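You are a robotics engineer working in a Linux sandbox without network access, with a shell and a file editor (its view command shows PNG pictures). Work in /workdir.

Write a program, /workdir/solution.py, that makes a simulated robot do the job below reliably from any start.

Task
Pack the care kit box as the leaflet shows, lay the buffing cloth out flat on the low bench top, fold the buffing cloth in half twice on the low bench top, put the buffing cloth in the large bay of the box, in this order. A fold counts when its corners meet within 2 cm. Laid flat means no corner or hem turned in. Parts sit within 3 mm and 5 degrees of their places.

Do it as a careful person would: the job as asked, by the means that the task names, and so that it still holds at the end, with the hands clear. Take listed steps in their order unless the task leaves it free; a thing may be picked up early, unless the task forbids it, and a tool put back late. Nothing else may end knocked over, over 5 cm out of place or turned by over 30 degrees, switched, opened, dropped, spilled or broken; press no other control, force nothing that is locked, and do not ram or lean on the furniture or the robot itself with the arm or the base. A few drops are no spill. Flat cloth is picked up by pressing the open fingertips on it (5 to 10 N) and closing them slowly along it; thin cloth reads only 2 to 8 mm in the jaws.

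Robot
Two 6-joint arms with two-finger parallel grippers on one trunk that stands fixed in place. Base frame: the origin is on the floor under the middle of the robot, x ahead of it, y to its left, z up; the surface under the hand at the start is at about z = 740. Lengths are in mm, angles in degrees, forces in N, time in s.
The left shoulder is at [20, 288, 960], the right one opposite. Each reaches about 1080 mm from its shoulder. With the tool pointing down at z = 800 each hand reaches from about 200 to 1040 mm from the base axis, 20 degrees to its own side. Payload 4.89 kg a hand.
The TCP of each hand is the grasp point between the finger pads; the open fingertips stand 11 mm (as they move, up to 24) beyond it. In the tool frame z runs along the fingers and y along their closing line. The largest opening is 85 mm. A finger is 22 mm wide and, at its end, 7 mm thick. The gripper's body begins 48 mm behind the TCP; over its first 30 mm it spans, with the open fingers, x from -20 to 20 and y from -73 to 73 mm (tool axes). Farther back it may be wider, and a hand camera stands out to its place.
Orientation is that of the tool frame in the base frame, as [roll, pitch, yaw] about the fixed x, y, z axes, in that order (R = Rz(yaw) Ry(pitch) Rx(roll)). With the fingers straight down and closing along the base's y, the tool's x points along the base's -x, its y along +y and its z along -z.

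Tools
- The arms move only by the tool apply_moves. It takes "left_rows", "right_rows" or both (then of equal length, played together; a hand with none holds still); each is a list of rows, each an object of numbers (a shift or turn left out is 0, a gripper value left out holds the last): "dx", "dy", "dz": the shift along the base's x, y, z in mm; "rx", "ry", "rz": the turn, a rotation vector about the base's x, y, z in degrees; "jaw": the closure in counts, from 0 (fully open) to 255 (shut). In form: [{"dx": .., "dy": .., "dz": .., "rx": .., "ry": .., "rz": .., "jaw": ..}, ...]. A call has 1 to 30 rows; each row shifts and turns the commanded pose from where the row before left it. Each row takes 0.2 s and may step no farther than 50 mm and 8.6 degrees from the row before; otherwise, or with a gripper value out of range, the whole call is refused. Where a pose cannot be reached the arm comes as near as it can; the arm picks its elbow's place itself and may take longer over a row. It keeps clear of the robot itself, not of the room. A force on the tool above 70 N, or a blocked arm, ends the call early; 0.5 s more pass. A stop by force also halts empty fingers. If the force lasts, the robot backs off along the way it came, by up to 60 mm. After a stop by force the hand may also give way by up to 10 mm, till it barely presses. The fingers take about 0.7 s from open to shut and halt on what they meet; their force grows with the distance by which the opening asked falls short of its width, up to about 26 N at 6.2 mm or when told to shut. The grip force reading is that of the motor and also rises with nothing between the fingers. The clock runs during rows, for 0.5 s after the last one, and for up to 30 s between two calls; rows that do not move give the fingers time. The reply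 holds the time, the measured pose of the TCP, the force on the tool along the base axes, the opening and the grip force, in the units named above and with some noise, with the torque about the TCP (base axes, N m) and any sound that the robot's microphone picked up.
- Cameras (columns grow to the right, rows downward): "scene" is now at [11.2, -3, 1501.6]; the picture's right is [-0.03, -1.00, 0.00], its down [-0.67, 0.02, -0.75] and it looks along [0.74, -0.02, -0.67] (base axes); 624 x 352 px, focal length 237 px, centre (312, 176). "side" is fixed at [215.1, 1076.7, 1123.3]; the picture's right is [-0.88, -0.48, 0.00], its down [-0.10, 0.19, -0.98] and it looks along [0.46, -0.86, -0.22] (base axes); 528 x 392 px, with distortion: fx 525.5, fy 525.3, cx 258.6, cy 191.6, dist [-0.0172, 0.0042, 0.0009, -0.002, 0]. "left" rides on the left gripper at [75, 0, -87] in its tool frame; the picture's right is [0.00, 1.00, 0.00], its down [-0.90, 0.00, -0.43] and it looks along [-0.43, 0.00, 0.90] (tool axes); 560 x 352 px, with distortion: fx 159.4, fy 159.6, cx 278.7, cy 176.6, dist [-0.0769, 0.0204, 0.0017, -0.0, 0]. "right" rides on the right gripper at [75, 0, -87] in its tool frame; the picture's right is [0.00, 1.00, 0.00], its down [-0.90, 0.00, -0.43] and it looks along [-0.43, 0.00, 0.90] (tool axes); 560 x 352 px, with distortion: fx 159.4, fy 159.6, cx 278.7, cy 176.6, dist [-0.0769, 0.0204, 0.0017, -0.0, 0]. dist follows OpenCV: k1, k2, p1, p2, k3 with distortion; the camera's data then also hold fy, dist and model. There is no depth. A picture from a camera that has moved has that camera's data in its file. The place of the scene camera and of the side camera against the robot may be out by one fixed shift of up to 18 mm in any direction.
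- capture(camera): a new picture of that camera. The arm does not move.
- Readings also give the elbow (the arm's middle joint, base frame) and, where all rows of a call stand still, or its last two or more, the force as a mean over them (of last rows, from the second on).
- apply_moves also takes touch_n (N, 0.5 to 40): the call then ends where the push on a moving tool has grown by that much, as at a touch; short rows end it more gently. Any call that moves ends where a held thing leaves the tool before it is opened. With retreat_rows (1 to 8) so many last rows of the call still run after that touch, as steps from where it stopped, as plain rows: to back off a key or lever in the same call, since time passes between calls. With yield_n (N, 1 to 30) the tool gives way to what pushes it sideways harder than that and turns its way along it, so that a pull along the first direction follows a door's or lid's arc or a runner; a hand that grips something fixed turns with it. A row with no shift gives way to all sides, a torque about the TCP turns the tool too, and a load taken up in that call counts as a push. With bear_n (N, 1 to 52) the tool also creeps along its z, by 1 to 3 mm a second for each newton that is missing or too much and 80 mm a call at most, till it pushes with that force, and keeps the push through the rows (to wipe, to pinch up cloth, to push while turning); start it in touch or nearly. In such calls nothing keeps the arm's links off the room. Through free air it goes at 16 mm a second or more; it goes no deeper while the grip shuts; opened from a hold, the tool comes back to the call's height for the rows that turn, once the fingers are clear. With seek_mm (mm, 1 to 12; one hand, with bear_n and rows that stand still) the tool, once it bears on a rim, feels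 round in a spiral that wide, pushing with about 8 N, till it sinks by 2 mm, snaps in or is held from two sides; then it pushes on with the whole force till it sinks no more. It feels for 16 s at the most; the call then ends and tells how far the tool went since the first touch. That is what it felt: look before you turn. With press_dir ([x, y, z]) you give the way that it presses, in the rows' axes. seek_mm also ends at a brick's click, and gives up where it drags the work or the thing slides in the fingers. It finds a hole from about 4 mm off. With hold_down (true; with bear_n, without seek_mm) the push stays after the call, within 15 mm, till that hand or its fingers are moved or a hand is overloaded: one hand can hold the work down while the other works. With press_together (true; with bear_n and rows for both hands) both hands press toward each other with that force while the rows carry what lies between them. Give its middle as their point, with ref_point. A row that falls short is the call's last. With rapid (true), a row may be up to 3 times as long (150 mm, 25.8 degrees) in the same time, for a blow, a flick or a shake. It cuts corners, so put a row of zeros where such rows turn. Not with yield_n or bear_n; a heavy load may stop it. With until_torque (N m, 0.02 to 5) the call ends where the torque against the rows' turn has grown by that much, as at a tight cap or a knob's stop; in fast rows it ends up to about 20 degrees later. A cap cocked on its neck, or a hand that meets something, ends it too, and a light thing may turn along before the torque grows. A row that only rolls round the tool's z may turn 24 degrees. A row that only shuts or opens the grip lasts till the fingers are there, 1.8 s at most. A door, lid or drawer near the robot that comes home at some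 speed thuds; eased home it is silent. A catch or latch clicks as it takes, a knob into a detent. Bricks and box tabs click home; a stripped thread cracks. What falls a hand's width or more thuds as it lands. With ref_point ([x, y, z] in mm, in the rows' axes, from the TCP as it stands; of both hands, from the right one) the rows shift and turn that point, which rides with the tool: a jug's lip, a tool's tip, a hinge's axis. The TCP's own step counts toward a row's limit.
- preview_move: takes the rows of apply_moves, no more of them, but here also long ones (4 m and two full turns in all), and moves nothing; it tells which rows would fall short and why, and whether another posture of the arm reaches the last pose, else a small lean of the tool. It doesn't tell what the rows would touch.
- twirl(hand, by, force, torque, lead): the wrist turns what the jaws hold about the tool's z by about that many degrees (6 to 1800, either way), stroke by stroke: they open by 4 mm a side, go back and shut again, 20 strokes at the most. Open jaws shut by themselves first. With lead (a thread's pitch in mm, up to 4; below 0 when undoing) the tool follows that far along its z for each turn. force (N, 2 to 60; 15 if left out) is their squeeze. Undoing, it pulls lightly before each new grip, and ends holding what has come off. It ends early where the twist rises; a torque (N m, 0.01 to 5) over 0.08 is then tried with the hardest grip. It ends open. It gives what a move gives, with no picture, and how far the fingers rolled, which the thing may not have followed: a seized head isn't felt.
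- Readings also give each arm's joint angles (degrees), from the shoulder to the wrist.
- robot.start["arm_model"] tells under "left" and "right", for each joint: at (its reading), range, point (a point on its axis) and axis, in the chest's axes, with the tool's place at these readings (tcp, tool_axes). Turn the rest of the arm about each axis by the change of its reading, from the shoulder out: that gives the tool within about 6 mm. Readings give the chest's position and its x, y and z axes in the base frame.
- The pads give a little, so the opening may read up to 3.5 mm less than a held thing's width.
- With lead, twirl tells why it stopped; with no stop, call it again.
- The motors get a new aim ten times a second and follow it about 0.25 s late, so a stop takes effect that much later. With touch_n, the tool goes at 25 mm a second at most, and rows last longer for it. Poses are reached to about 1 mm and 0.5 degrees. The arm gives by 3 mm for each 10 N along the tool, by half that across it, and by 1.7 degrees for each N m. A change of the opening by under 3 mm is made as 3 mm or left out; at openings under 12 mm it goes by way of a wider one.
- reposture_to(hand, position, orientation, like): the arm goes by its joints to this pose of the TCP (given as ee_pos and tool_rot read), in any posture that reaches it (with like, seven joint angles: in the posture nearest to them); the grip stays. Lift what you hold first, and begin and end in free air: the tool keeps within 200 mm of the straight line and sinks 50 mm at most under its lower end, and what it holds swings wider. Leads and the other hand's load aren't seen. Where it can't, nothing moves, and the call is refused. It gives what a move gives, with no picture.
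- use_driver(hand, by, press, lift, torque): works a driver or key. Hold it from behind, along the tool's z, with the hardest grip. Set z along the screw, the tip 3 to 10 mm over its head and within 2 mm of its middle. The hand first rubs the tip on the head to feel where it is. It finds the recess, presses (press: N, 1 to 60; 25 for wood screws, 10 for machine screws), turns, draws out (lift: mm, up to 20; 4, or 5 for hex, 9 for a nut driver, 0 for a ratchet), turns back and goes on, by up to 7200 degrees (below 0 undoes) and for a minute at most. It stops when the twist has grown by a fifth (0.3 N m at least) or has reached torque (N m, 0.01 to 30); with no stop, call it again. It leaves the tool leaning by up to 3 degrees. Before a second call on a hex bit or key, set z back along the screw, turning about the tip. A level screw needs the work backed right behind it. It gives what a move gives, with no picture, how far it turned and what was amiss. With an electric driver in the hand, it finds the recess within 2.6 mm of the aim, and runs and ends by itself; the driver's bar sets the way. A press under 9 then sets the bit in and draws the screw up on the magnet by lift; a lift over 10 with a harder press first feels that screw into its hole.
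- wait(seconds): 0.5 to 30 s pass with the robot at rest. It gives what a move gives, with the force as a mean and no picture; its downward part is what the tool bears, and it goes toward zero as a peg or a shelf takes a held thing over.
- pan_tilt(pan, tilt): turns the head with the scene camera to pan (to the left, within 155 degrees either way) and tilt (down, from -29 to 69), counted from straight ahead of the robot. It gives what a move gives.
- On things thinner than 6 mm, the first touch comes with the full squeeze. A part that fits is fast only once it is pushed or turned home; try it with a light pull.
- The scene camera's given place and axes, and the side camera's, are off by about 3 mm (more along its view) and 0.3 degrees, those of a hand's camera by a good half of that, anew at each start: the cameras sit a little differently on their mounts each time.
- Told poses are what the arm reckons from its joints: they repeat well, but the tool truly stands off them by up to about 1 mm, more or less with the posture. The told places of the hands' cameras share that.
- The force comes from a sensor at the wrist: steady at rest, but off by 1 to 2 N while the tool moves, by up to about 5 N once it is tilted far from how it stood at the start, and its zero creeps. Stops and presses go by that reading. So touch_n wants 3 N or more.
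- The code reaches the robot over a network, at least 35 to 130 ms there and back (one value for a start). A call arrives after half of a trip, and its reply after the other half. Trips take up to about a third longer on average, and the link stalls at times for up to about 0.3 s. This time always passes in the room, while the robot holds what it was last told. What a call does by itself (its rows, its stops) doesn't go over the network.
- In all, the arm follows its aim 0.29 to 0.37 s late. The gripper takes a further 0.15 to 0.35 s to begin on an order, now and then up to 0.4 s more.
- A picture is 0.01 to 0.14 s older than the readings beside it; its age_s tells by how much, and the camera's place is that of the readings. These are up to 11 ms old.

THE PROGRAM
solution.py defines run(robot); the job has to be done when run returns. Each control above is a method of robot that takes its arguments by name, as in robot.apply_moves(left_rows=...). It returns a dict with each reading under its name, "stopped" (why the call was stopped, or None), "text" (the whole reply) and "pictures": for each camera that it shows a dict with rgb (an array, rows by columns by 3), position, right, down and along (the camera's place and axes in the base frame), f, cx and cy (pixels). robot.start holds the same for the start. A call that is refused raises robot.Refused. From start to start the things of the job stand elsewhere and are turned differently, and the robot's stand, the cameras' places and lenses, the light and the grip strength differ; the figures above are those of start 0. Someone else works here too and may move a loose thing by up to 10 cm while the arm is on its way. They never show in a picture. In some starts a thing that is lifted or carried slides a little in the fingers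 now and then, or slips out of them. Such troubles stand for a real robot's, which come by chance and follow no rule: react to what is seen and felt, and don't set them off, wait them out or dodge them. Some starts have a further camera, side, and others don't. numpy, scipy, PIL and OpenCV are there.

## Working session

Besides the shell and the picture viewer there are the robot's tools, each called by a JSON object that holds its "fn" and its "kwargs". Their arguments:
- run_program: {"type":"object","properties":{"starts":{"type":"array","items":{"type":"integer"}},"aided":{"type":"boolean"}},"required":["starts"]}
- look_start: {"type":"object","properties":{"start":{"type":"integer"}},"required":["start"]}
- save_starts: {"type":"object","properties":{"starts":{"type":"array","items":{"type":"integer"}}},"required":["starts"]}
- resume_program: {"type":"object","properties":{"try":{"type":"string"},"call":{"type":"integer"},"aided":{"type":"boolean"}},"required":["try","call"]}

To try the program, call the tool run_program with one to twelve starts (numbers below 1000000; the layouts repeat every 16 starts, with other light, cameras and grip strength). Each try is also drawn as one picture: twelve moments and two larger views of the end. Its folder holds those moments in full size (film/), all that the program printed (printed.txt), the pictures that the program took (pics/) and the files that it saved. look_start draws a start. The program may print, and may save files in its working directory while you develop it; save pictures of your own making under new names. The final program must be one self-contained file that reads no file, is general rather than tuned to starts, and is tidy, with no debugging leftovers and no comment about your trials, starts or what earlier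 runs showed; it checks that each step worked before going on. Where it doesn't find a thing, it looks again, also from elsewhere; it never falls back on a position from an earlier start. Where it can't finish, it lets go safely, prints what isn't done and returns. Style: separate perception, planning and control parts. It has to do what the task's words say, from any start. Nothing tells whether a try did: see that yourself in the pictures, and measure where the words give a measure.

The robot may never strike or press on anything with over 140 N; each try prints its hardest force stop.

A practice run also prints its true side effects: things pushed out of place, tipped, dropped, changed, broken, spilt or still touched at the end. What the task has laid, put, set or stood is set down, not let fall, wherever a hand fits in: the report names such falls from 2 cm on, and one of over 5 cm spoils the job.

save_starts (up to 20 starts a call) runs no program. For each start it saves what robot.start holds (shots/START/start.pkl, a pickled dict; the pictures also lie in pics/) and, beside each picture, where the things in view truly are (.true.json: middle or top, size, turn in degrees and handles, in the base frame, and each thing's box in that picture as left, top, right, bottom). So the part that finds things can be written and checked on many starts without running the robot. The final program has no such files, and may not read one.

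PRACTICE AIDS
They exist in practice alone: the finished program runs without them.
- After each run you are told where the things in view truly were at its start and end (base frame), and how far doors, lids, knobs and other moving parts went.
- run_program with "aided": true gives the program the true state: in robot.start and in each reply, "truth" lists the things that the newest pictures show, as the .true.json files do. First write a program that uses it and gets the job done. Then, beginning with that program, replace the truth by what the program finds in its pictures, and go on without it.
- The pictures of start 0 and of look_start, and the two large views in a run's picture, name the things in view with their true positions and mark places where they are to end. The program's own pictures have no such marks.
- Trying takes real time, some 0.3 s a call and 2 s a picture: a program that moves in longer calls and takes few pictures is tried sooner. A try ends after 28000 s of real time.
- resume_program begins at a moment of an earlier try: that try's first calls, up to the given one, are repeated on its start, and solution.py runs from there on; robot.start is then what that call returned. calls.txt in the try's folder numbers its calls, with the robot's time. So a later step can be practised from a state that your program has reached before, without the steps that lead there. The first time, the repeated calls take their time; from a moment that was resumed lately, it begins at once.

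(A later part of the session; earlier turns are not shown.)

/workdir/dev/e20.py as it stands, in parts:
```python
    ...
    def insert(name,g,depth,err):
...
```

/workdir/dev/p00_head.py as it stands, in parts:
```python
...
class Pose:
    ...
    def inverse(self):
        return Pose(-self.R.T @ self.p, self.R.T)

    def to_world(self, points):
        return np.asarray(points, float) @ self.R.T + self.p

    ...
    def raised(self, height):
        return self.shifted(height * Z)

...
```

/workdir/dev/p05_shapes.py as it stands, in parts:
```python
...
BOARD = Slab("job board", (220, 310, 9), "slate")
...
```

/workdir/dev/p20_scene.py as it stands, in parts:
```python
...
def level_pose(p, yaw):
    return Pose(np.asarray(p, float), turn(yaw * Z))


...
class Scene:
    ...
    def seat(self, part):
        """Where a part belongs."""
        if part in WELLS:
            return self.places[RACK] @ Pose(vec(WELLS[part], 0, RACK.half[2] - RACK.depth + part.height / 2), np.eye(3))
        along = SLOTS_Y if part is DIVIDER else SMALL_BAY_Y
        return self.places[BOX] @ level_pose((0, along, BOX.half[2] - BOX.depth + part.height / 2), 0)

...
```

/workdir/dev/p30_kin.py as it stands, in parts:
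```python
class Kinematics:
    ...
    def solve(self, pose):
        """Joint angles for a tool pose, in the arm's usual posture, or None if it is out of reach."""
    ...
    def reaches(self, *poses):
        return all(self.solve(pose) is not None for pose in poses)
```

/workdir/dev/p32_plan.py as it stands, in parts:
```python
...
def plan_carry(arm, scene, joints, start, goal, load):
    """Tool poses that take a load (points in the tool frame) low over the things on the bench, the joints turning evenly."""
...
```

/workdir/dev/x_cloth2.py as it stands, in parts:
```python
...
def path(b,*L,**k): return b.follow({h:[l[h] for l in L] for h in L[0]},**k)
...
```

```bash
cd /workdir; cat dev/p16_cloth.py dev/p34_cloth_plan.py
```

```text
# ======================================================================================
# Perception: the cloth
# ======================================================================================
CLOTH_SIDE = 290.0
FOLDED_SIDE = CLOTH_SIDE / 2
CLOTH_Z = BENCH_Z + 1.5


def greenness(view):
    return -view.tones[..., 1] - 0.5 * view.tones[..., 2]


def cloth_footprint(views, front):
    """Points of the bench that the cloth covers in all the views that show them."""
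    grid = bench_grid(((front, -620), (front + 520, 260)), 6)
    seen, green = np.zeros((2, *grid.shape[:2]), int)
    for view in views:
        shown = view.sees(grid + 5 * Z)
        seen += shown
        green += shown & (view.lookup(greenness(view), view.project(grid + 5 * Z)) > 0.22)
    return grid[ndimage.binary_opening((seen > 0) & (green >= 0.7 * seen), np.ones((3, 3)))]


@dataclass
class Corner:
    p: np.ndarray
    out: np.ndarray     # along its diagonal, out of the cloth
    flaw: float         # 0 for a sharp right angle between straight edges; over 1 it hardly is a true corner


def fit_line(points):
    """A point on the line through the points, its direction from the first to the last, and how far they stray from it."""
    middle = points.mean(axis=0)
    _, spread, axes = np.linalg.svd(points - middle, full_matrices=False)
    return middle, axes[0] * np.sign(axes[0] @ (points[-1] - points[0])), spread[1] / math.sqrt(len(points))


def crossing(first, second):
    """Where two level lines (point, direction) meet."""
    (p, d), (q, e) = first[:2], second[:2]
    return p + d * np.cross(q - p, e)[2] / np.cross(d, e)[2]


class Outline:
    """The outline of the cloth on a level, as far as all the views agree on it: points 1 mm apart, anticlockwise."""

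    def __init__(self, views, region, z=CLOTH_Z):
        grid = bench_grid(region, 1.0, z)
        green = np.full(grid.shape[:2], np.inf)
        for view in views:
            pixels = view.project(grid)
            green = np.where(view.lookup(view.clear, pixels, False), np.minimum(green, view.sample(greenness(view), pixels)), green)
        covered = ndimage.binary_opening(np.isfinite(green) & (green > 0.19), np.ones((3, 3)))
        contours = cv2.findContours(covered.astype(np.uint8), cv2.RETR_EXTERNAL, cv2.CHAIN_APPROX_NONE)[0]
        contour = max(contours, key=cv2.contourArea, default=None)
        self.area = 0.0 if contour is None else cv2.contourArea(contour) + len(contour) / 2
        self.points, self.sure, self.core = np.zeros((0, 3)), np.zeros(0, bool), None
        if self.area > 400:
            inside = cv2.drawContours(np.zeros(covered.shape, np.uint8), [contour], 0, 1, cv2.FILLED)
            self.core = grid.reshape(-1, 3)[cv2.distanceTransform(inside, cv2.DIST_L2, 5).argmax()]       # farthest from the outline
            cells = contour[:, 0, ::-1]
            cells = cells if cv2.contourArea(cells, oriented=True) > 0 else cells[::-1]
            points = ndimage.gaussian_filter1d(grid[tuple(cells.T)], 1.5, axis=0, mode="wrap")
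            run = np.r_[0, np.cumsum(np.linalg.norm(np.diff(points, axis=0), axis=1))]
            picked = np.searchsorted(run, np.arange(0, run[-1], 1.0))
            self.points = points[picked]
            self.sure = ndimage.binary_erosion(np.isfinite(green), iterations=4)[tuple(cells[picked].T)]     # not cut off

    def __bool__(self):
        return len(self.points) > 80

    @property
    def middle(self):
        return (self.points.min(axis=0) + self.points.max(axis=0)) / 2

    def _corner_at(self, index, length):
        spans = [(index + side * np.arange(7, length)) % len(self.points) for side in (1, -1)]
        lines = [fit_line(self.points[span]) for span in spans]
        angle = bearing(lines[1][1]) - bearing(lines[0][1])
        if not (self.sure[np.concatenate(spans)].all() and 45 < angle % 360 < 135):
            return None
        tip = crossing(*lines)
        blunt = max(norm(tip - self.points[index]) - 3, 0)
        flaw = norm([(angle % 360 - 90) / 18, lines[0][2] / 1.2, lines[1][2] / 1.2, blunt / 4])
        return Corner(tip, -unit(lines[0][1] + lines[1][1]), flaw)

    def corners(self, length=38):
        """The places where two edges, each about this long, meet at about a right angle; the truest first."""
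        if not self:
            return []
        ahead, behind = (np.roll(self.points, -side * 14, axis=0) - self.points for side in (1, -1))
        sharpness = np.cross(ahead, behind)[:, 2] + (ahead * behind).sum(axis=1)
        peaks = np.flatnonzero((sharpness == ndimage.maximum_filter1d(sharpness, 25, mode="wrap")) & (sharpness > 0))
        found = [self._corner_at(index, length) for index in peaks]
        return sorted((corner for corner in found if corner), key=lambda corner: corner.flaw)

    def corner_near(self, corner, reach, length=30):
        """The corner that is this one, seen again; or None."""
        alike = [c for c in self.corners(length) if norm((c.p - corner.p)[:2]) < reach and angle_between(c.out, corner.out) < 35]
        return alike[0] if alike else None

    def edge_end(self, corner, side):
        """The end of the nearly straight edge that leaves a corner anticlockwise (side 1) or clockwise (side -1)."""
        first = np.linalg.norm(self.points - corner.p, axis=1).argmin()
        run = self.points[(first + side * np.arange(len(self.points) // 2)) % len(self.points)] - corner.p
        straight = lambda last: np.abs(np.cross(unit(run[last]), run[:last])[:, 2]).max() < 13
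        return corner.p + max((run[last] for last in range(5, len(run), 3) if straight(last)), key=norm, default=run[5])

    def sheet(self):
        """The four corners (near right, far right, far left, near left) of the four straight edges that fit the outline."""
        box = cv2.boxPoints(cv2.minAreaRect(self.points[:, :2].astype(np.float32)))
        corners = np.c_[box, np.full(4, self.points[0, 2])]
        corners = np.array(sorted(corners, key=lambda c: (bearing(c - corners.mean(axis=0)) + 180) % 360))
        for _ in range(2):
            lines = []
            for a, b in zip(corners, np.roll(corners, -1, axis=0)):
                along, aside = (self.points - a) @ unit(b - a), np.cross(unit(b - a), self.points - a)[:, 2]
                on_it = (along > 8) & (along < norm(b - a) - 8) & (np.abs(aside) < 20)
                lines.append(fit_line(self.points[on_it]) if on_it.sum() > 30 else (a, unit(b - a)))
            corners = np.array([crossing(lines[i - 1], lines[i]) for i in range(4)])
        return corners

    def gaps(self, points):
        """How far these points are from the outline."""
        return spatial.cKDTree(self.points[:, :2]).query(np.asarray(points)[:, :2])[0]


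class ClothSight:
    """What some views show of the cloth: its outline, and the corners that lie on the bench."""

    def __init__(self, views, region, z=CLOTH_Z):
        self.outline = Outline(views, region, z)
        singles, self.corners = [Outline([view], region, z) for view in views], []
        for corner in sorted((c for single in singles for c in single.corners()), key=lambda c: c.flaw):
            if all(norm(corner.p - known.p) > 20 for known in self.corners):
                seen = [single for view, single in zip(views, singles) if single and view.sees(corner.p + 6 * np.r_[np.eye(3), -np.eye(3)]).all()]
                raised = max([single.gaps([corner.p])[0] for single in seen], default=0.0)
                self.corners.append(Corner(corner.p, corner.out, math.hypot(corner.flaw, max(raised - 3, 0) / 6)))
        self.corners.sort(key=lambda c: c.flaw)

    def openness(self):
        return self.outline.area / CLOTH_SIDE ** 2

    def unevenness(self):
        """By how many mm the outline fails to be the whole square; a turned-in corner or hem makes it large."""
        corners = self.outline.sheet()
        ends = np.roll(corners, -1, axis=0)
        rim = np.concatenate([np.linspace(a, b, 40) for a, b in zip(corners, ends)])
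        short = CLOTH_SIDE - np.linalg.norm(ends - corners, axis=1)
        return float(max(self.outline.gaps(rim).max(), short.max() / 2))

    def misfold(self, folds):
        """About how far apart the corners are, at most, of cloth that should be folded in half so many times."""
        corners = self.outline.sheet()
        sides = np.sort(np.linalg.norm(np.roll(corners, -1, axis=0) - corners, axis=1))
        halved = sides[:2 * folds] - FOLDED_SIDE
        whole = abs(sides[2:].mean() - CLOTH_SIDE) if folds == 1 else 0.0
        outside = np.max([np.cross(self.outline.points - a, unit(b - a))[:, 2] for a, b in zip(corners, np.roll(corners, -1, axis=0))])
        return float(max(2 * halved.max(), -0.7 * halved.min(), whole, 1.5 * outside))


# ======================================================================================
# Planning: the cloth
# ======================================================================================
SIDES = {"left": 1, "right": -1}
CLOTH_Y = -55.0         # the middle of the stretch of bench on which the cloth is worked
PINCH_OPENING = 40.0
OVERHANG = 21.0         # how far a hem is drawn over the front edge to be gripped
HEM_INSET = 17.0        # from a corner to the middle of the fingers that take it
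HEM_PITCH = 18.0        # the fingers point down by this much when they take it
FOLD_LIMIT = 20.0       # a fold counts when its corners meet within this
FOLD_SPRING = 12.0      # a hem that is let go falls this much farther than it stood in the fingers


def tips_down(p, yaw, lean=None):
    """The tool pose that has the shut fingertips at p."""
    return tool_down(p, yaw, lean).backed(fingertip(0))


def tips_reaching(arm, p, yaw):
    """Like tips_down, leaning outward as far as the arm needs to."""
    outward = unit(at_height(p - arm.base, 0))
    for lean in range(0, 70, 5):
        tool = tips_down(p, yaw, lean * outward)
        if arm.reaches(tool, tool.shifted(12 * outward)):
            return tool
    raise Failed("the cloth is out of reach")


def hem_tool(p, pitch, yaw, camera_side, toe=0.0):
    """The tool pose with the fingertips at p, pointing along yaw and pitched down, one finger above the other.
    Toe swings the hand out to the camera's side, to make room for the other one."""
    z = heading(yaw) * math.cos(math.radians(pitch)) - Z * math.sin(math.radians(pitch))
    R = frame_from(z, np.cross(z, camera_side * heading(yaw + 90)))
    return Pose(np.asarray(p, float), R @ turn(-toe * Y)).backed(fingertip(0))


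def reachable_hem_tool(arm, p, pitch, camera_side, toe=0.0):
    """Like hem_tool, pointing ahead and pitched less if the arm needs that."""
    tools = [hem_tool(p, pitch - less, 0, camera_side, toe) for less in (0, 4, 8, 12, 16, 24)]
    return next((tool for tool in tools if arm.reaches(tool.shifted(5 * X))), tools[0])


def toe_for(places):
    """The toe that hands need which work at these two places."""
    return float(np.clip((160 - norm(np.subtract(*places))) / 4.5, 0, 15))


@dataclass
class Pinch:
    tool: Pose          # with the open fingertips on the cloth
    yaw: float
    out: float          # bearing of the corner's diagonal

    def yaw_for(self, out):
        """The tool's yaw with which the pinched corner points this way."""
        return self.yaw + wrap(out - self.out)


def plan_pinch(arm, corner, later):
    """The best way to pinch a corner that is later to point along this bearing; None if it is out of reach."""
    out, options = bearing(corner.out), []
    hems = [heading(out + 135), heading(out - 135)]
    for skew, flip, lean in itertools.product((0, 22, -22, 45, -45), (0, 180), (0, 10, 20, 30)):
        along = heading(out + skew)
        p = at_height(corner.p + sum((13 + 13 * abs(np.cross(along, hem)[2])) * hem for hem in hems), CLOTH_Z)
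        yaw = wrap(out + skew + flip)
        pinch = Pinch(tool_down(p, yaw, lean * along * np.sign(along @ (p - arm.base))).backed(fingertip(PINCH_OPENING)), yaw, out)
        then = wrap(pinch.yaw_for(later))
        inward = max(0, math.sin(math.radians(then)) * np.sign(arm.base[1]))       # the camera toward the other hand
        options.append((abs(skew) / 45 + lean / 12 + (then / 90) ** 2 + 2 * inward, pinch))
    for _, pinch in sorted(options, key=lambda option: option[0]):
        if arm.reaches(pinch.tool, pinch.tool.raised(-10), pinch.tool.raised(70)):
            return pinch
    return None


def is_in_box(scene, outline):
    return (block_distance(scene.places[BOX].to_local(outline.points)[:, :2], BOX.half[:2]) < -5).sum() > 100


def tip_of(points, direction):
    """The farthest of an outline's points in a direction, taken for a corner."""
    p = points[np.argmax(points @ direction)]
    return Corner(p, unit(p - points[np.linalg.norm(points - p, axis=1) < 45].mean(axis=0)), 9.0)


def first_hold(sight, tries):
    """The place of the cloth that most likely is a true corner; the next likely one after each vain try."""
    points = sight.outline.points
    corners = [corner for corner in sight.corners if corner.flaw < 2]
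    if sight.openness() > 0.33:         # it has been laid, so its sharp tips are corners too
        corners = [tip_of(points, unit(max(points - sight.outline.core, key=norm))), tip_of(points, -X)] + corners
    return corners[tries % len(corners)] if corners else tip_of(points, -X)


def second_hold(outline, held):
    """Where to take cloth that trails from a held corner: at a neighbouring corner if one shows, else where the
    hem comes out of the far fold, so that the greater part hangs on one side."""
    points = outline.points[outline.sure]
    reach = np.linalg.norm((points - held)[:, :2], axis=1)
    axis = unit(at_height(points[reach.argmax()] - held, 0))
    for corner in outline.corners():
        aside = np.cross(corner.p - held, axis)[2]
        if abs(aside) > 25 and corner.flaw < (1.3 if aside > 0 else 0.9) and 200 < norm(corner.p - held) < 290:
            return corner
    return tip_of(points[reach > min(205, reach.max() - 30)], heading(bearing(axis) - 68))


def hem_frame(ends):
    """The pose of the middle of a hem ({hand: Corner}), its x into the cloth; and the hem's length."""
    along = ends["left"].p - ends["right"].p
    return level_pose((ends["left"].p + ends["right"].p) / 2, bearing(along) - 90), norm(along)


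def best_hem(sight):
    """The ends ({hand: Corner}) of the best stretch of hem that runs from a true corner, on the near side or a flank; or None."""
    options = []
    for corner, (hand, other) in itertools.product([c for c in sight.corners if c.flaw < 1.6], (HANDS, HANDS[::-1])):
        p = sight.outline.edge_end(corner, SIDES[hand])
        end = next((c for c in sight.corners if norm(c.p - p) < 28), Corner(p, unit(p - corner.p), 9.0))
        ends = {hand: corner, other: end}
        frame, length = hem_frame(ends)
        askew = abs(bearing(frame.R[:, 0]))
        if 190 < length < CLOTH_SIDE + 28 and askew < 115:
            options.append((corner.flaw + min(end.flaw, 3) / 2 + askew / 40 + abs(CLOTH_SIDE - length) / 60, ends))
    return min(options, key=lambda option: option[0])[1] if options else None


def hem_insets(ends):
    """From each end of a hem to the middle of the fingers that take it. They leave free what may be turned under there."""
    length = hem_frame(ends)[1]
    if length < CLOTH_SIDE - 16 and all(end.flaw < 2 for end in ends.values()):
        return dict.fromkeys(HANDS, min(HEM_INSET + CLOTH_SIDE - length, (length - 120) / 2, 60))
    return {hand: HEM_INSET if end.flaw < 2 else 38.0 for hand, end in ends.items()}


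def slide_paths(arms, start, goal, presses, front):
    """Tool poses that slide the cloth from one level pose to another. Presses are {hand: (point in that frame, yaw)}."""
    count = 1 + int(norm(turn_of(goal.R @ start.R.T)) / 15)
    paths = {hand: [] for hand in presses}
    for share in np.linspace(0, 1, count + 1):
        frame = start.toward(goal, share)
        nearest = min(frame.to_world(point)[0] for point, _ in presses.values())
        frame = frame.shifted(max(front + 22 - nearest, 0) * (0 < share < 1) * X)
        for hand, (point, yaw) in presses.items():
            paths[hand].append(tips_reaching(arms[hand], at_height(frame.to_world(point), CLOTH_Z), yaw + bearing(frame.R[:, 0])))
    return paths


def sheet_frame(corners):
    """The pose of a rectangle's middle, its x from the edge of the first and last corner across it; and its size."""
    across, along = corners[1] + corners[2] - corners[0] - corners[3], corners[2] + corners[3] - corners[0] - corners[1]
    return level_pose(corners.mean(axis=0), bearing(across + np.cross(along, Z))), vec(norm(across), norm(along)) / 2


def sheet_ends(frame, size):
    """The ends ({hand: Corner}) of the near edge of a rectangle."""
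    return {hand: Corner(frame.to_world((-size[0] / 2, SIDES[hand] * size[1] / 2, 0)), frame.R @ heading(180 - 45 * SIDES[hand]), 0.0) for hand in HANDS}


def landings(tips, corners, targets):
    """Where the fingertips that hold a hem end, so that its corners fall on the targets. All are by hand."""
    ends = {hand: targets[hand] + (tips[hand] - corners[hand]) * (-1, 1, 0) - FOLD_SPRING * X for hand in HANDS}
    middle, along = (ends["left"] + ends["right"]) / 2, unit(ends["left"] - ends["right"])
    return {hand: middle + SIDES[hand] * along * (norm(tips["left"] - tips["right"]) - 1) / 2 for hand in HANDS}
```

```bash
cd /workdir; cat dev/x_dbg.py dev/x_clog.py dev/build.sh dev/brief.sh dev/cbrief.sh dev/t_plan.py; cat /tmp/bench.out
```

```text
# ---- development logging (not in the final program)
import time, pickle, traceback
LOG=open('log.txt','w'); CTX={'truth':{}, 'n':0, 'views':[]}
def log(*a): print(*a,file=LOG,flush=True)
def rr(v,n=1): return '['+' '.join('%.*f'%(n,x) for x in v)+']'
def ps(P): return rr(P.p)+' yaw %.2f tilt %.1f'%(bearing(P.R[:,0]),tilt_of(P))
TN={'divider':'box divider','rack':'well rack','bottle':'board oil bottle','tin':'beeswax tin','applicator':'wax applicator','cork':'sanding cork','box':'care kit box'}
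def tr(shape):
    t=CTX['truth'].get(TN.get(shape.name)); return 'TRUE %s y%d t%d'%(rr(t['centre'],0),t['yaw'],t['tilt']) if t else ''
class Spy:
    def __init__(s,r): s.r=r; s.start=r.start; s.Refused=r.Refused
    def __getattr__(s,k):
        f=getattr(s.r,k)
        def g(**o):
            L=f(**o); CTX['n']+=1
            for t in L.get('truth') or []: CTX['truth'][t['name']]=t
            if k=='apply_moves':
                H=[h for h in HANDS if h+'_rows' in o]; oo={a:b for a,b in o.items() if 'rows' not in a}
                log('   .',CTX['n'],L['time_s'],*['%s%s o%.1f/%.0f F%s'%(h[0],rr(L[h+'_ee_pos']),L[h+'_opening'],L[h+'_finger_force'],rr(L.get(h+'_mean force',L[h+'_ft_force']))) +(' T'+rr(L[h+'_ft_torque'],2) if L['stopped'] else '') for h in H],oo or '',(L['stopped'] or '')[:90],*[l[:100] for l in L['text'].split('\n') if 'sound' in l or 'first touch' in l or 'short' in l])
            return L
        return g
def spy(owner,name,say=None):
    f=getattr(owner,name) if not isinstance(owner,dict) else owner[name]
    def g(*a,**k):
        t0=time.process_time()
        try: r=f(*a,**k)
        except Failed as e: log('!!',name,'FAILED',e); raise
        except Exception:
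            if owner is Job: log(traceback.format_exc())
            raise
        log(name,say(r,*a,**k) if say else '','(%.1fs)'%(time.process_time()-t0)); return r
    if isinstance(owner,dict): owner[name]=g
    else: setattr(owner,name,g)
from dataclasses import astuple
_view=Eyes.view
def view(self,hand):
    pic=self.body.robot.capture(camera=hand)['pictures'][hand]; v=View(pic,self.mounts[hand],self.body.pose(hand),self.body.opening(hand)); v.n=CTX['n']
    pickle.dump(dict(n=v.n,pic=pic,hand=hand,mount=self.mounts[hand] and astuple(self.mounts[hand]),tool=astuple(self.body.pose(hand)),opening=self.body.opening(hand),truth=dict(CTX['truth']),front=self.scene.front,places={s.name:astuple(p) for s,p in self.scene.places.items()},packed=[p.name for p in self.scene.packed]),open('views.pkl','ab')); log('   view',v.n,hand,rr(v.camera.p,0)); return v
Eyes.view=view
_best=best_fit
def best_fit(shape,views,*a,**k):
    f=_best(shape,views,*a,**k); CTX['fit']='sup %.2f/%d'%(f.support,f.count); return f
spy(Eyes,'calibrate',lambda r,s,h:'%s %s %s front %s'%(h,r,s.mounts[h] and rr(s.mounts[h].p)+rr(turn_of(s.mounts[h].R),2),s.scene.front))
spy(Scene,'refit_box',lambda r,s,V,*a,**k:'%s %s %s %s'%(r,CTX['fit'],ps(s.places[BOX]) if r else '',tr(BOX)))
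spy(Scene,'refit_part',lambda r,s,p,V,g:'%s %s %s %s %s'%(p.name,[v.n for v in V],'col %.2f sup %.2f/%d'%s.last,ps(s.places[p]) if r else 'NO '+ps(g[0]),tr(p)))
spy(globals(),'plan_move',lambda r,a,s,p,m:'%s %s tool %s z%s x%s open %.0f hold %s goal %s'%(p.name,r[0],rr(r[1].tool.p),rr(r[1].tool.R[:,2],2),rr(r[1].tool.R[:,0],2),r[1].opening,rr(r[1].hold.tool.p),r[1].goal and ps(r[1].goal)))
hs=lambda P:rr(P.p,2)+rr(turn_of(P.R@DOWN if abs(P.R[0,0]+1)<1 else P.R@np.diag([1.,-1,-1])),2)
spy(Packer,'take',lambda r,s,*a:hs(s.held)); spy(Packer,'check_hold',lambda r,s,*a:hs(s.held)+' '+CTX['fit'])
spy(Packer,'sight',lambda r,*a:'seat '+ps(r[1])+' rel '+rr(r[1].to_local(r[0].p),2)+' %.2f'%wrap(bearing(r[0].R[:,0])-bearing(r[1].R[:,0]),180)); [spy(Packer,n,lambda r,s,p:'%s %s off %s'%(p.name,r,rr(s.scene.seat(p).to_local(s.hanging('right').p),2))) for n in ('enter_box','enter_well')]
spy(Packer,'press_home',lambda r,s,p:'%s %s %s %s'%(p.name,r,ps(s.scene.seat(p)),tr(p))); spy(Packer,'pack',lambda r,s,p:p.name+' DONE t=%.0f'%s.body.reading['time_s']); spy(Packer,'set_down'); spy(Packer,'hand_over'); spy(Packer,'fit_in',lambda r,*a:r); spy(Eyes,'locate'); spy(Packer,'slide_box')
[spy(Job,n,lambda r,s:'t=%.0f'%s.body.reading['time_s']) for n in ('get_ready','pack_box','work_cloth','next_cloth_step')]; spy(Eyes,'check_packed',lambda r,s:len(s.scene.packed))
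_run=run
def run(robot):
    try: _run(Spy(robot))
    except Exception: log(traceback.format_exc()); print('CRASH',traceback.format_exc().strip().split('\n')[-1])
# cloth logging (development only)
def tc():
    t=CTX['truth'].get('buffing cloth'); return 'TRUE '+' '.join(rr(c,0) for c in t['own_corners'])+' top %.0f open %.2f'%(t['top_z'],t['lies_open']) if t else ''
def gaps():
    t=CTX['truth'].get('buffing cloth')
    if not t: return ''
    c=np.array(t['own_corners']); return 'GAPS '+rr(sorted(norm(c[i]-c[j]) for i,j in itertools.combinations(range(4),2)),0)
cs=lambda c:'%s %.0f f%.1f'%(rr(c.p[:2],0),bearing(c.out),c.flaw) if c else 'None'
tm=lambda r,s,*a,**k:'t=%.0f'%s.body.reading['time_s']
spy(ClothHands,'find',lambda r,s,*a:('open %.2f uneven %.1f '%(r.openness(),r.unevenness())+' | '.join(map(cs,r.corners[:4]))+' '+tc()) if not a else 'close')
spy(ClothHands,'pinch',lambda r,s,h,c,o,**k:'%s %s yaw %.0f lean %.0f o%.1f/%.0f %s'%(h,cs(c),r.yaw,angle_between(r.tool.R[:,2],-Z),s.body.opening(h),s.body.squeeze(h),tc()))
spy(ClothHands,'look_again',lambda r,s,h,c,*a:'%s exp %s seen %s %s'%(h,cs(c),cs(r),tc()))
spy(ClothHands,'grip_hem',lambda r,s,*a,**k:' '.join('y%.0f o%.1f/%.0f'%(r[h][1],s.body.opening(h),s.body.squeeze(h)) for h in r))
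spy(ClothHands,'slide'); spy(ClothHands,'drop'); spy(ClothHands,'trail',lambda r,s,h,y:'%s yaw %.0f'%(h,y))
for n in ('turn_over','open_out','swing','fetch'): spy(Spreader,n,tm)
spy(Spreader,'lay',lambda r,s,*a,**k:'apart %.0f'%norm(np.subtract(*(s.body.pose(h).to_world(24*Z) for h in HANDS)))); spy(Spreader,'spread',lambda r,s:'FLAT t=%.0f'%s.body.reading['time_s'])
spy(ClothSight,'misfold',lambda r,s,n:'%d %.1f %s %s'%(n,r,gaps(),tc()))
spy(Folder,'measure',lambda r,s,*a:r and '%s size %s'%(ps(r[0]),rr(r[1]))); spy(Folder,'stow',tm); spy(Folder,'fold_over',tm); spy(Folder,'is_stowed',lambda r,s:r)
spy(globals(),'best_hem',lambda r,s:r and 'L %s R %s'%(cs(r['left']),cs(r['right'])))
spy(ClothHands,'end_at_edge',lambda r,s,v,e,*a:'exp %s seen %s %s'%(cs(e),cs(r),tc()))
#!/bin/bash
# build.sh [exp files...]: concatenates the parts (and experiment files) into solution.py
cd /workdir; cat dev/p[0-9]*.py "$@" > solution.py; python3 -c "import ast;ast.parse(open('solution.py').read())"
#!/bin/bash
# brief.sh run : short digest of a packing log
grep -E '^(enter_|check_packed|plan_move|!!|press_home|pack|calibrate|fit_in|hand_over|set_down|Traceback)|left the tool' runs/$1/log.txt | sed -E 's/ \([0-9.]+s\)$//; s/ hold .*//' | cut -c1-${2:-130}
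#!/bin/bash
grep -E '^(find|best_hem|swing|fetch|misfold|is_stowed|>>|end_at_edge|pinch|look_again|measure|grip_hem|slide |drop|trail|turn_over|open_out|lay|spread|fold|stow|!!|Traceback)|left the tool' runs/$1/log.txt | sed -E 's/ \([0-9.]+s\)$//; s/ TRUE.*open/ T/' | cut -c1-${2:-150}
exec(open('/workdir/dev/lib.py').read())
import time
rr=lambda v,n=0:'['+' '.join('%.*f'%(n,x) for x in v)+']'
for s in map(int,sys.argv[1:]):
    T=truth(s); st=pickle.load(open(f'/workdir/shots/{s}/start.pkl','rb')); A={h:Kinematics(st,h) for h in HANDS}; sc=Scene(); sc.front=660 if s==15 else 610
    for k,t in T.items():
        if k in NAMES: sc.places[NAMES[k]]=plain_pose(NAMES[k],tpose(t))
    b=sc.places[BOARD]; sc.places[BOARD]=level_pose(b.p,90+wrap(bearing(b.R[:,0])-90,180))
    c=np.array(T['buffing cloth']['own_corners'],float); sc.cloth=np.array([at_height(a+(b-a)*u,740)+d*Y for a in c for b in c for u in np.linspace(0,1,12) for d in(-30,0,20)])
    goal=level_pose((sc.front+160,90,756),90)
    try: plan_box_drag(A['left'],sc,goal)
    except Failed as e: print('BOX',e)
    sc.places[BOX]=goal; out=[]
    for p in PARTS:
        for i in range(4):
            t0=time.time()
            try: kind,k=plan_move(A['right'],sc,p,True)
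            except Failed as e: out.append('%s FAIL'%p.name); break
            out.append('%s:%s l%.0f o%.0f%s%s'%(p.name[:4],kind,angle_between(k.tool.R[:,2],-Z),k.opening-k.hold.width,rr(k.goal.p[:2]) if kind=='set' else '',' %.0fs'%(time.time()-t0) if time.time()-t0>2 else ''))
            if kind=='fit': break
            if kind=='hand over':
                P,tk=plan_handover(sc,p,k.hold); ok=A['right'].reaches(P@k.hold.tool),A['left'].reaches(P@tk.tool,(P@tk.tool).backed(80))
                if tk.tool.R[2,2]>0: tk=Hold(Pose(np.zeros(3),turn(180*X))@tk.tool,tk.width,0)
                k.goal=placing(A['left'],sc,p,tk,standing_spots(sc,p)); out.append('%s %s'%(ok,k.goal and rr(k.goal.p)))
            sc.places[p]=plain_pose(p,k.goal)
        sc.places[p]=sc.seat(p); sc.packed.append(p)
    print(s,' | '.join(out))
```

```bash
cd /workdir; time python3 dev/t_plan.py 0 1 2 3 4 5 6 7 8 9 10 11 12 13 14 15 2>&1 | cut -c1-330; cat /tmp/bench.out
```

```text
0 divi:fit l0 o20 | rack:fit l0 o20 | bott:fit l12 o20 2s | tin:fit l0 o20 | appl:set l27 o20[670 -110] | appl:fit l0 o20 | cork:fit l0 o20
1 divi:fit l0 o20 | rack:fit l0 o20 | bott:fit l0 o20 | tin:set l22 o20[690 -110] | tin:fit l0 o20 | appl:fit l0 o20 | cork:set l22 o20[670 -110] | cork:fit l0 o20
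2 divi:hand over l12 o20 | (True, True) [650 -170 753] | divi:fit l0 o20 | rack:set l5 o20[650 -150] | rack:fit l0 o20 | bott:set l22 o20[670 -110] | bott:fit l0 o20 | tin:fit l0 o20 | appl:fit l0 o20 | cork:fit l0 o20
3 divi:fit l0 o20 | rack:fit l0 o13 | bott:fit l0 o20 | tin:fit l0 o20 | appl:fit l0 o20 | cork:set l22 o20[670 -110] | cork:fit l0 o20
4 divi:hand over l12 o20 | (True, True) [670 -170 753] | divi:fit l0 o20 | rack:fit l0 o20 | bott:fit l0 o20 | tin:set l23 o20[690 -110] | tin:fit l0 o20 | appl:fit l0 o20 | cork:fit l0 o20
5 divi:fit l0 o20 | rack:fit l0 o20 | bott:fit l0 o20 | tin:set l14 o20[690 -110] | tin:fit l0 o20 | appl:fit l0 o20 | cork:fit l0 o20
6 divi:set l24 o8[710 -130] | divi:fit l0 o20 | rack:fit l0 o20 | bott:fit l0 o20 | tin:fit l0 o20 | appl:set l27 o20[670 -110] | appl:fit l0 o20 | cork:fit l12 o20 2s
Traceback (most recent call last):
  File "/workdir/dev/t_plan.py", line 8, in <module>
    b=sc.places[BOARD]; sc.places[BOARD]=level_pose(b.p,90+wrap(bearing(b.R[:,0])-90,180))
      ~~~~~~~~~^^^^^^^
KeyError: <__main__.Slab object at 0x7f706ade08a0>
real	0m41.392s
user	0m26.685s
sys	0m0.198s
```

```bash
cd /workdir; python3 - <<'E'
s=open('dev/t_plan.py').read()
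s=s.replace("    b=sc.places[BOARD]; sc","    if BOARD not in sc.places: sc.places[BOARD]=level_pose((860,-500,744),90)\n    b=sc.places[BOARD]; sc")
s=s.replace("        for i in range(4):\n","        if p not in sc.places: out.append(p.name+' unseen'); sc.places[p]=sc.seat(p); sc.packed.append(p); continue\n        for i in range(4):\n")
s=s.replace("            if kind=='fit': break\n","""            if kind!='hand over':
                held=k.hold.tool.inverse(); st_=k.tool.raised(15); keep=sc.places.pop(p); path=plan_carry(A['right'],sc,A['right'].solve(st_),st_,k.goal.raised(39)@k.hold.tool,held.to_world(p.skin)); sc.places[p]=keep
                out[-1]+=' z%.0f%s'%(max(q.p[2] for q in path),'' if A['right'].reaches(*path) else ' UNREACH')
            if kind=='fit': break
""")
open('dev/t_plan.py','w').write(s)
E
time python3 dev/t_plan.py 0 2 6 7 8 9 10 11 12 13 14 15 2>&1 | cut -c1-370; cat /tmp/bench.out
```

```text
0 divi:fit l0 o20 z849 | rack:fit l0 o20 z853 | bott:fit l12 o20 3s z888 | tin:fit l0 o20 z928 | appl:set l27 o20[670 -110] z881 | appl:fit l0 o20 z940 | cork:fit l0 o20 z936
2 divi:hand over l12 o20 | (True, True) [650 -170 753] | divi:fit l0 o20 z836 | rack:set l5 o20[650 -150] z852 | rack:fit l0 o20 z846 | bott:set l22 o20[670 -110] z883 | bott:fit l0 o20 z870 | tin:fit l0 o20 z928 | appl:fit l0 o20 z940 | cork:fit l0 o20 z936
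6 divi:set l24 o8[710 -130] z876 | divi:fit l0 o20 z836 | rack:fit l0 o20 z853 | bott:fit l0 o20 z888 | tin:fit l0 o20 z928 | appl:set l27 o20[670 -110] z862 | appl:fit l0 o20 z940 | cork:fit l12 o20 z936
7 divi:fit l0 o20 z839 | rack:fit l0 o20 z903 | bott:fit l0 o20 z888 | tin:fit l0 o20 z928 | appl:set l27 o20[670 -110] z862 | appl:fit l0 o20 z940 | cork:fit l0 o20 z936
8 divi:fit l0 o20 z849 | rack:fit l0 o20 z876 | bott:fit l0 o20 z888 | tin:set l22 o20[690 -110] z865 | tin:fit l0 o20 z928 | appl:fit l0 o20 z940 | cork:fit l0 o20 z936
9 divi:set l0 o13[670 -170] 2s z857 | divi:fit l0 o20 z836 | rack:fit l0 o8 z868 | bott:fit l0 o20 z888 | tin:fit l0 o20 z928 | appl:fit l0 o20 z940 | cork:fit l0 o20 z936
10 divi:fit l0 o20 z839 | rack:fit l0 o20 z846 | bott:fit l0 o20 z875 | tin:set l11 o20[690 -110] z857 | tin:fit l0 o20 z928 | appl:fit l0 o20 z940 | cork:set l15 o20[690 -110] 3s z830 | cork:set l22 o20[670 -110] z845 | cork:fit l0 o20 z936
11 divi:hand over l1 o20 | (True, True) [750 -90 753] | divi:fit l0 o20 z826 | rack:fit l0 o13 z853 | bott:set l24 o8[690 -110] z853 | bott:fit l0 o20 z870 | tin:fit l0 o20 z928 | appl:set l27 o20[670 -110] z858 | appl:fit l0 o20 z940 | cork:set l15 o20[690 -110] 2s z834 | cork:set l22 o20[670 -110] z844 | cork:fit l0 o20 z936
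12 divi:set l4 o20[670 -170] z840 | divi:fit l0 o20 z836 | rack:fit l0 o20 z853 | bott:fit l0 o20 z888 | tin:fit l0 o20 z928 | appl:fit l0 o20 z940 | cork:fit l0 o20 z936
13 divi:fit l0 o20 z839 | rack:fit l0 o20 z886 | bott:fit l0 o20 z888 | tin:fit l0 o20 z928 | appl:set l27 o20[670 -110] z862 | appl:fit l0 o20 z940 | cork:fit l0 o20 z936
14 divi:set l13 o20[670 -170] z893 | divi:fit l0 o20 z836 | rack:fit l0 o20 z868 | bott:fit l0 o20 z888 | tin:set l20 o20[670 -110] z856 | tin:fit l0 o20 z928 | appl:fit l0 o20 z940 | cork:fit l0 o20 z936
15 divi:fit l0 o20 z839 | rack:fit l0 o20 z853 | bott:fit l12 o20 3s z888 | tin:fit l0 o20 z928 | appl:fit l0 o20 z940 | cork:fit l0 o20 z936
real	1m19.579s
user	0m51.390s
sys	0m0.197s
```

```bash
cd /workdir; cat > dev/x_short.py <<'E'
Job.PATIENCE = 1900
E
dev/build.sh dev/x_short.py dev/x_dbg.py dev/x_clog.py && python3 -c "import os;os.chdir('/tmp');import sys;sys.path.insert(0,'/workdir');import solution" ; for i in $(seq 1 24); do pgrep -f t_bench >/dev/null || break; sleep 5; done; cat /tmp/bench.out; free -m
```

```text
               total        used        free      shared  buff/cache   available
Mem:            3984        1573        2118          13         521        2411
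Swap:              0           0           0
```

```bash
cd /workdir; cat dev/bench.sh; ps aux | grep t_bench | head -3; ls -la /tmp/b*.out /tmp/bench* 2>/dev/null
```

```text
cd /workdir
(OUT=/tmp/R1.pkl OMP_NUM_THREADS=1 python3 dev/t_bench.py ${A:-031_start0 031_start1 031_start2 031_start3 031_start9} > /tmp/b1.txt 2>&1 &  OUT=/tmp/R2.pkl OMP_NUM_THREADS=1 python3 dev/t_bench.py ${B:-031_start4 031_start5 031_start13} > /tmp/b2.txt 2>&1; wait); cut -c1-200 /tmp/b1.txt /tmp/b2.txt
python3 - <<'F'
import pickle,numpy as np
R=pickle.load(open('/tmp/R1.pkl','rb'))+pickle.load(open('/tmp/R2.pkl','rb'))
for name in ('divider','rack','bottle','tin','applicator','cork'):
    for pos in (1,0):
        r=sorted([(round(0.5*x[3]+2*x[4],2),round(x[3],1),round(x[4],2),x[5],x[1]) for x in R if x[0]==name and x[2]==pos and x[6]],reverse=not pos)
        if r: print(name,'POS' if pos else 'neg',r[:5])
F
agent     9457  0.0  0.0   4320  2640 ?        S    16:48   0:00 grep t_bench
-rw-r--r-- 1 agent agent 0 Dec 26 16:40 /tmp/bench.out
-rw-r--r-- 1 agent agent 0 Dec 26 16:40 /tmp/bench.out
```

{"fn": "run_program", "kwargs": {"starts": [6,7,10,11], "aided": true}}

```text
start 6: the program ran to its end; ended at 1325 s after 628 calls; force stops 0; side effects: none; picture: runs/042_start6/film.png
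truly, at the start (base frame, mm): care kit box middle [782.0, 24.0, 756.0], turned 12.0 degrees; box divider middle [669.0, -543.0, 765.0], turned -89.0 degrees; well rack middle [714.0, -568.0, 767.0], turned 90.0 degrees; board oil bottle middle [938.0, -548.0, 794.0], turned -9.0 degrees; beeswax tin middle [814.0, -538.0, 769.0], turned 119.0 degrees; wax applicator middle [874.0, -361.0, 754.0], turned 10.0 degrees; sanding cork middle [937.0, -627.0, 776.0], turned -27.0 degrees; buffing cloth middle [822.0, -204.0, 760.0], its own corners [[710.0, -232.0, 741.0], [809.0, -236.0, 741.0], [927.0, -127.0, 741.0], [797.0, -251.0, 768.0]], 20% lying open; low bench top top [1010.0, -200.0, 740.0], turned -90.0 degrees; large bay of the box top [789.0, -6.0, 746.0], turned 12.0 degrees; care kit job board middle [794.0, -540.0, 750.0], turned -89.0 degrees
truly, at the end (base frame, mm): care kit box middle [770.0, 306.0, 756.0], turned 90.0 degrees; box divider middle [702.0, 306.0, 759.0], turned -90.0 degrees; well rack middle [672.0, 305.0, 764.0], turned 90.0 degrees; board oil bottle middle [672.0, 237.0, 813.0], turned -126.0 degrees; beeswax tin middle [672.0, 288.0, 788.0], turned 6.0 degrees; wax applicator middle [671.0, 335.0, 795.0], turned -54.0 degrees; sanding cork middle [671.0, 378.0, 795.0], turned -117.0 degrees; buffing cloth middle [802.0, 324.0, 751.0], its own corners [[742.0, 260.0, 750.0], [733.0, 248.0, 753.0], [727.0, 246.0, 750.0], [741.0, 263.0, 759.0]], 26% lying open; low bench top top [1010.0, -200.0, 740.0], turned -90.0 degrees; large bay of the box top [801.0, 306.0, 746.0], turned 90.0 degrees; care kit job board middle [794.0, -540.0, 750.0], turned -89.0 degrees
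truly, parts that move: cnc router emergency stop slides from 0 (shut) to 8 (open) mm: 0 at the start, 0 to 0 on the way, 0 at the end
The box is packed, and the folded cloth lies in its large bay.

start 7: the program ran to its end; ended at 1663 s after 1029 calls; force stops 0; side effects: none; picture: runs/042_start7/film.png
truly, at the start (base frame, mm): care kit box middle [771.0, 127.0, 756.0], turned -8.0 degrees; box divider middle [647.0, -459.0, 762.0], turned 79.0 degrees; well rack middle [747.0, -521.0, 767.0], turned -80.0 degrees; board oil bottle middle [833.0, -581.0, 794.0], turned 79.0 degrees; beeswax tin middle [829.0, -450.0, 769.0], turned 158.0 degrees; wax applicator middle [916.0, -381.0, 754.0], turned 3.0 degrees; sanding cork middle [941.0, -538.0, 776.0], turned -114.0 degrees; buffing cloth middle [802.0, -215.0, 757.0], its own corners [[697.0, -238.0, 741.0], [794.0, -238.0, 741.0], [890.0, -140.0, 741.0], [781.0, -205.0, 776.0]], 19% lying open; low bench top top [1010.0, -200.0, 740.0], turned -90.0 degrees; large bay of the box top [767.0, 97.0, 746.0], turned -8.0 degrees
truly, at the end (base frame, mm): care kit box middle [770.0, 92.0, 756.0], turned 90.0 degrees; box divider middle [750.0, -93.0, 753.0], turned 179.0 degrees; well rack middle [747.0, -521.0, 767.0], turned -80.0 degrees; board oil bottle middle [833.0, -581.0, 794.0], turned 79.0 degrees; beeswax tin middle [829.0, -450.0, 769.0], turned 158.0 degrees; wax applicator middle [916.0, -381.0, 754.0], turned 3.0 degrees; sanding cork middle [941.0, -538.0, 776.0], turned -114.0 degrees; buffing cloth middle [802.0, -215.0, 757.0], its own corners [[697.0, -238.0, 741.0], [794.0, -238.0, 741.0], [890.0, -140.0, 741.0], [781.0, -205.0, 776.0]], 19% lying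 open; low bench top top [1010.0, -200.0, 740.0], turned -90.0 degrees; large bay of the box top [801.0, 92.0, 746.0], turned 90.0 degrees; care kit job board middle [790.0, -554.0, 750.0], turned -90.0 degrees
truly, parts that move: cnc router emergency stop slides from 0 (shut) to 8 (open) mm: 0 at the start, 0 to 0 on the way, 0 at the end
Stopped: the divider is not in its place (the divider would not go in). Not done: packing the divider, packing the rack, packing the bottle, packing the tin, packing the applicator, packing the cork, laying the cloth out flat and folding it, folding the cloth again, putting the cloth in the box.

start 10: the program ran to its end; ended at 2067 s after 1066 calls; force stops 26, the hardest at 89 N; side effects: none; picture: runs/042_start10/film.png
truly, at the start (base frame, mm): care kit box middle [818.0, 86.0, 756.0], turned 104.0 degrees; box divider middle [665.0, -489.0, 765.0], turned -89.0 degrees; well rack middle [735.0, -489.0, 767.0], turned -89.0 degrees; board oil bottle middle [876.0, -378.0, 794.0], turned 96.0 degrees; beeswax tin middle [936.0, -362.0, 765.0], turned -133.0 degrees; wax applicator middle [859.0, -517.0, 776.0], turned 0.0 degrees; sanding cork middle [991.0, -463.0, 753.0], turned -92.0 degrees; buffing cloth middle [845.0, -198.0, 760.0], its own corners [[735.0, -223.0, 741.0], [832.0, -228.0, 741.0], [947.0, -107.0, 741.0], [826.0, -246.0, 745.0]], 19% lying open; low bench top top [1010.0, -150.0, 740.0], turned -90.0 degrees; large bay of the box top [848.0, 93.0, 746.0], turned 104.0 degrees; care kit job board middle [790.0, -488.0, 750.0], turned -89.0 degrees
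truly, at the end (base frame, mm): care kit box middle [772.0, 306.0, 756.0], turned 90.0 degrees; box divider middle [704.0, 306.0, 759.0], turned -89.0 degrees; well rack middle [673.0, 305.0, 764.0], turned 90.0 degrees; board oil bottle middle [673.0, 237.0, 813.0], turned 6.0 degrees; beeswax tin middle [673.0, 287.0, 788.0], turned 138.0 degrees; wax applicator middle [672.0, 336.0, 795.0], turned -89.0 degrees; sanding cork middle [672.0, 378.0, 795.0], turned 136.0 degrees; buffing cloth middle [746.0, 32.0, 747.0], its own corners [[672.0, 74.0, 747.0], [724.0, -116.0, 743.0], [701.0, -112.0, 741.0], [670.0, 74.0, 750.0]], 37% lying open; low bench top top [1010.0, -150.0, 740.0], turned -90.0 degrees; large bay of the box top [803.0, 306.0, 746.0], turned 90.0 degrees; care kit job board middle [790.0, -488.0, 750.0], turned -89.0 degrees
Stopped: the cloth would not lie as it should. Not done: laying the cloth out flat and folding it, folding the cloth again, putting the cloth in the box.

start 11: the program ran to its end; ended at 109 s after 60 calls; force stops 0; side effects: none; picture: runs/042_start11/film.png
truly, at the start (base frame, mm): care kit box middle [786.0, -10.0, 756.0], turned 20.0 degrees; box divider middle [668.0, -475.0, 758.0], turned 86.0 degrees; well rack middle [750.0, -585.0, 767.0], turned -90.0 degrees; board oil bottle middle [863.0, -410.0, 758.0], turned -4.0 degrees; beeswax tin middle [826.0, -594.0, 769.0], turned 78.0 degrees; wax applicator middle [911.0, -411.0, 755.0], turned -169.0 degrees; sanding cork middle [993.0, -537.0, 753.0], turned -100.0 degrees; buffing cloth middle [818.0, -245.0, 757.0], its own corners [[681.0, -264.0, 747.0], [806.0, -286.0, 741.0], [906.0, -170.0, 741.0], [812.0, -205.0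, 741.0]], 23% lying open; low bench top top [1010.0, -250.0, 740.0], turned -90.0 degrees; large bay of the box top [797.0, -39.0, 746.0], turned 20.0 degrees; care kit job board middle [805.0, -585.0, 750.0], turned -90.0 degrees
truly, at the end (base frame, mm): care kit box middle [770.0, 90.0, 756.0], turned 90.0 degrees; box divider middle [668.0, -475.0, 758.0], turned 86.0 degrees; well rack middle [750.0, -585.0, 767.0], turned -90.0 degrees; board oil bottle middle [863.0, -410.0, 758.0], turned -4.0 degrees; beeswax tin middle [826.0, -594.0, 769.0], turned 78.0 degrees; wax applicator middle [911.0, -411.0, 755.0], turned -169.0 degrees; sanding cork middle [993.0, -537.0, 753.0], turned -100.0 degrees; buffing cloth middle [818.0, -245.0, 757.0], its own corners [[681.0, -264.0, 747.0], [806.0, -286.0, 741.0], [906.0, -170.0, 741.0], [812.0, -205.0, 741.0]], 23% lying open; low bench top top [1010.0, -250.0, 740.0], turned -90.0 degrees; large bay of the box top [801.0, 90.0, 746.0], turned 90.0 degrees; care kit job board middle [805.0, -585.0, 750.0], turned -90.0 degrees
Stopped: the box can't be made out. Not done: packing the divider, packing the rack, packing the bottle, packing the tin, packing the applicator, packing the cork, laying the cloth out flat and folding it, folding the cloth again, putting the cloth in the box.
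```

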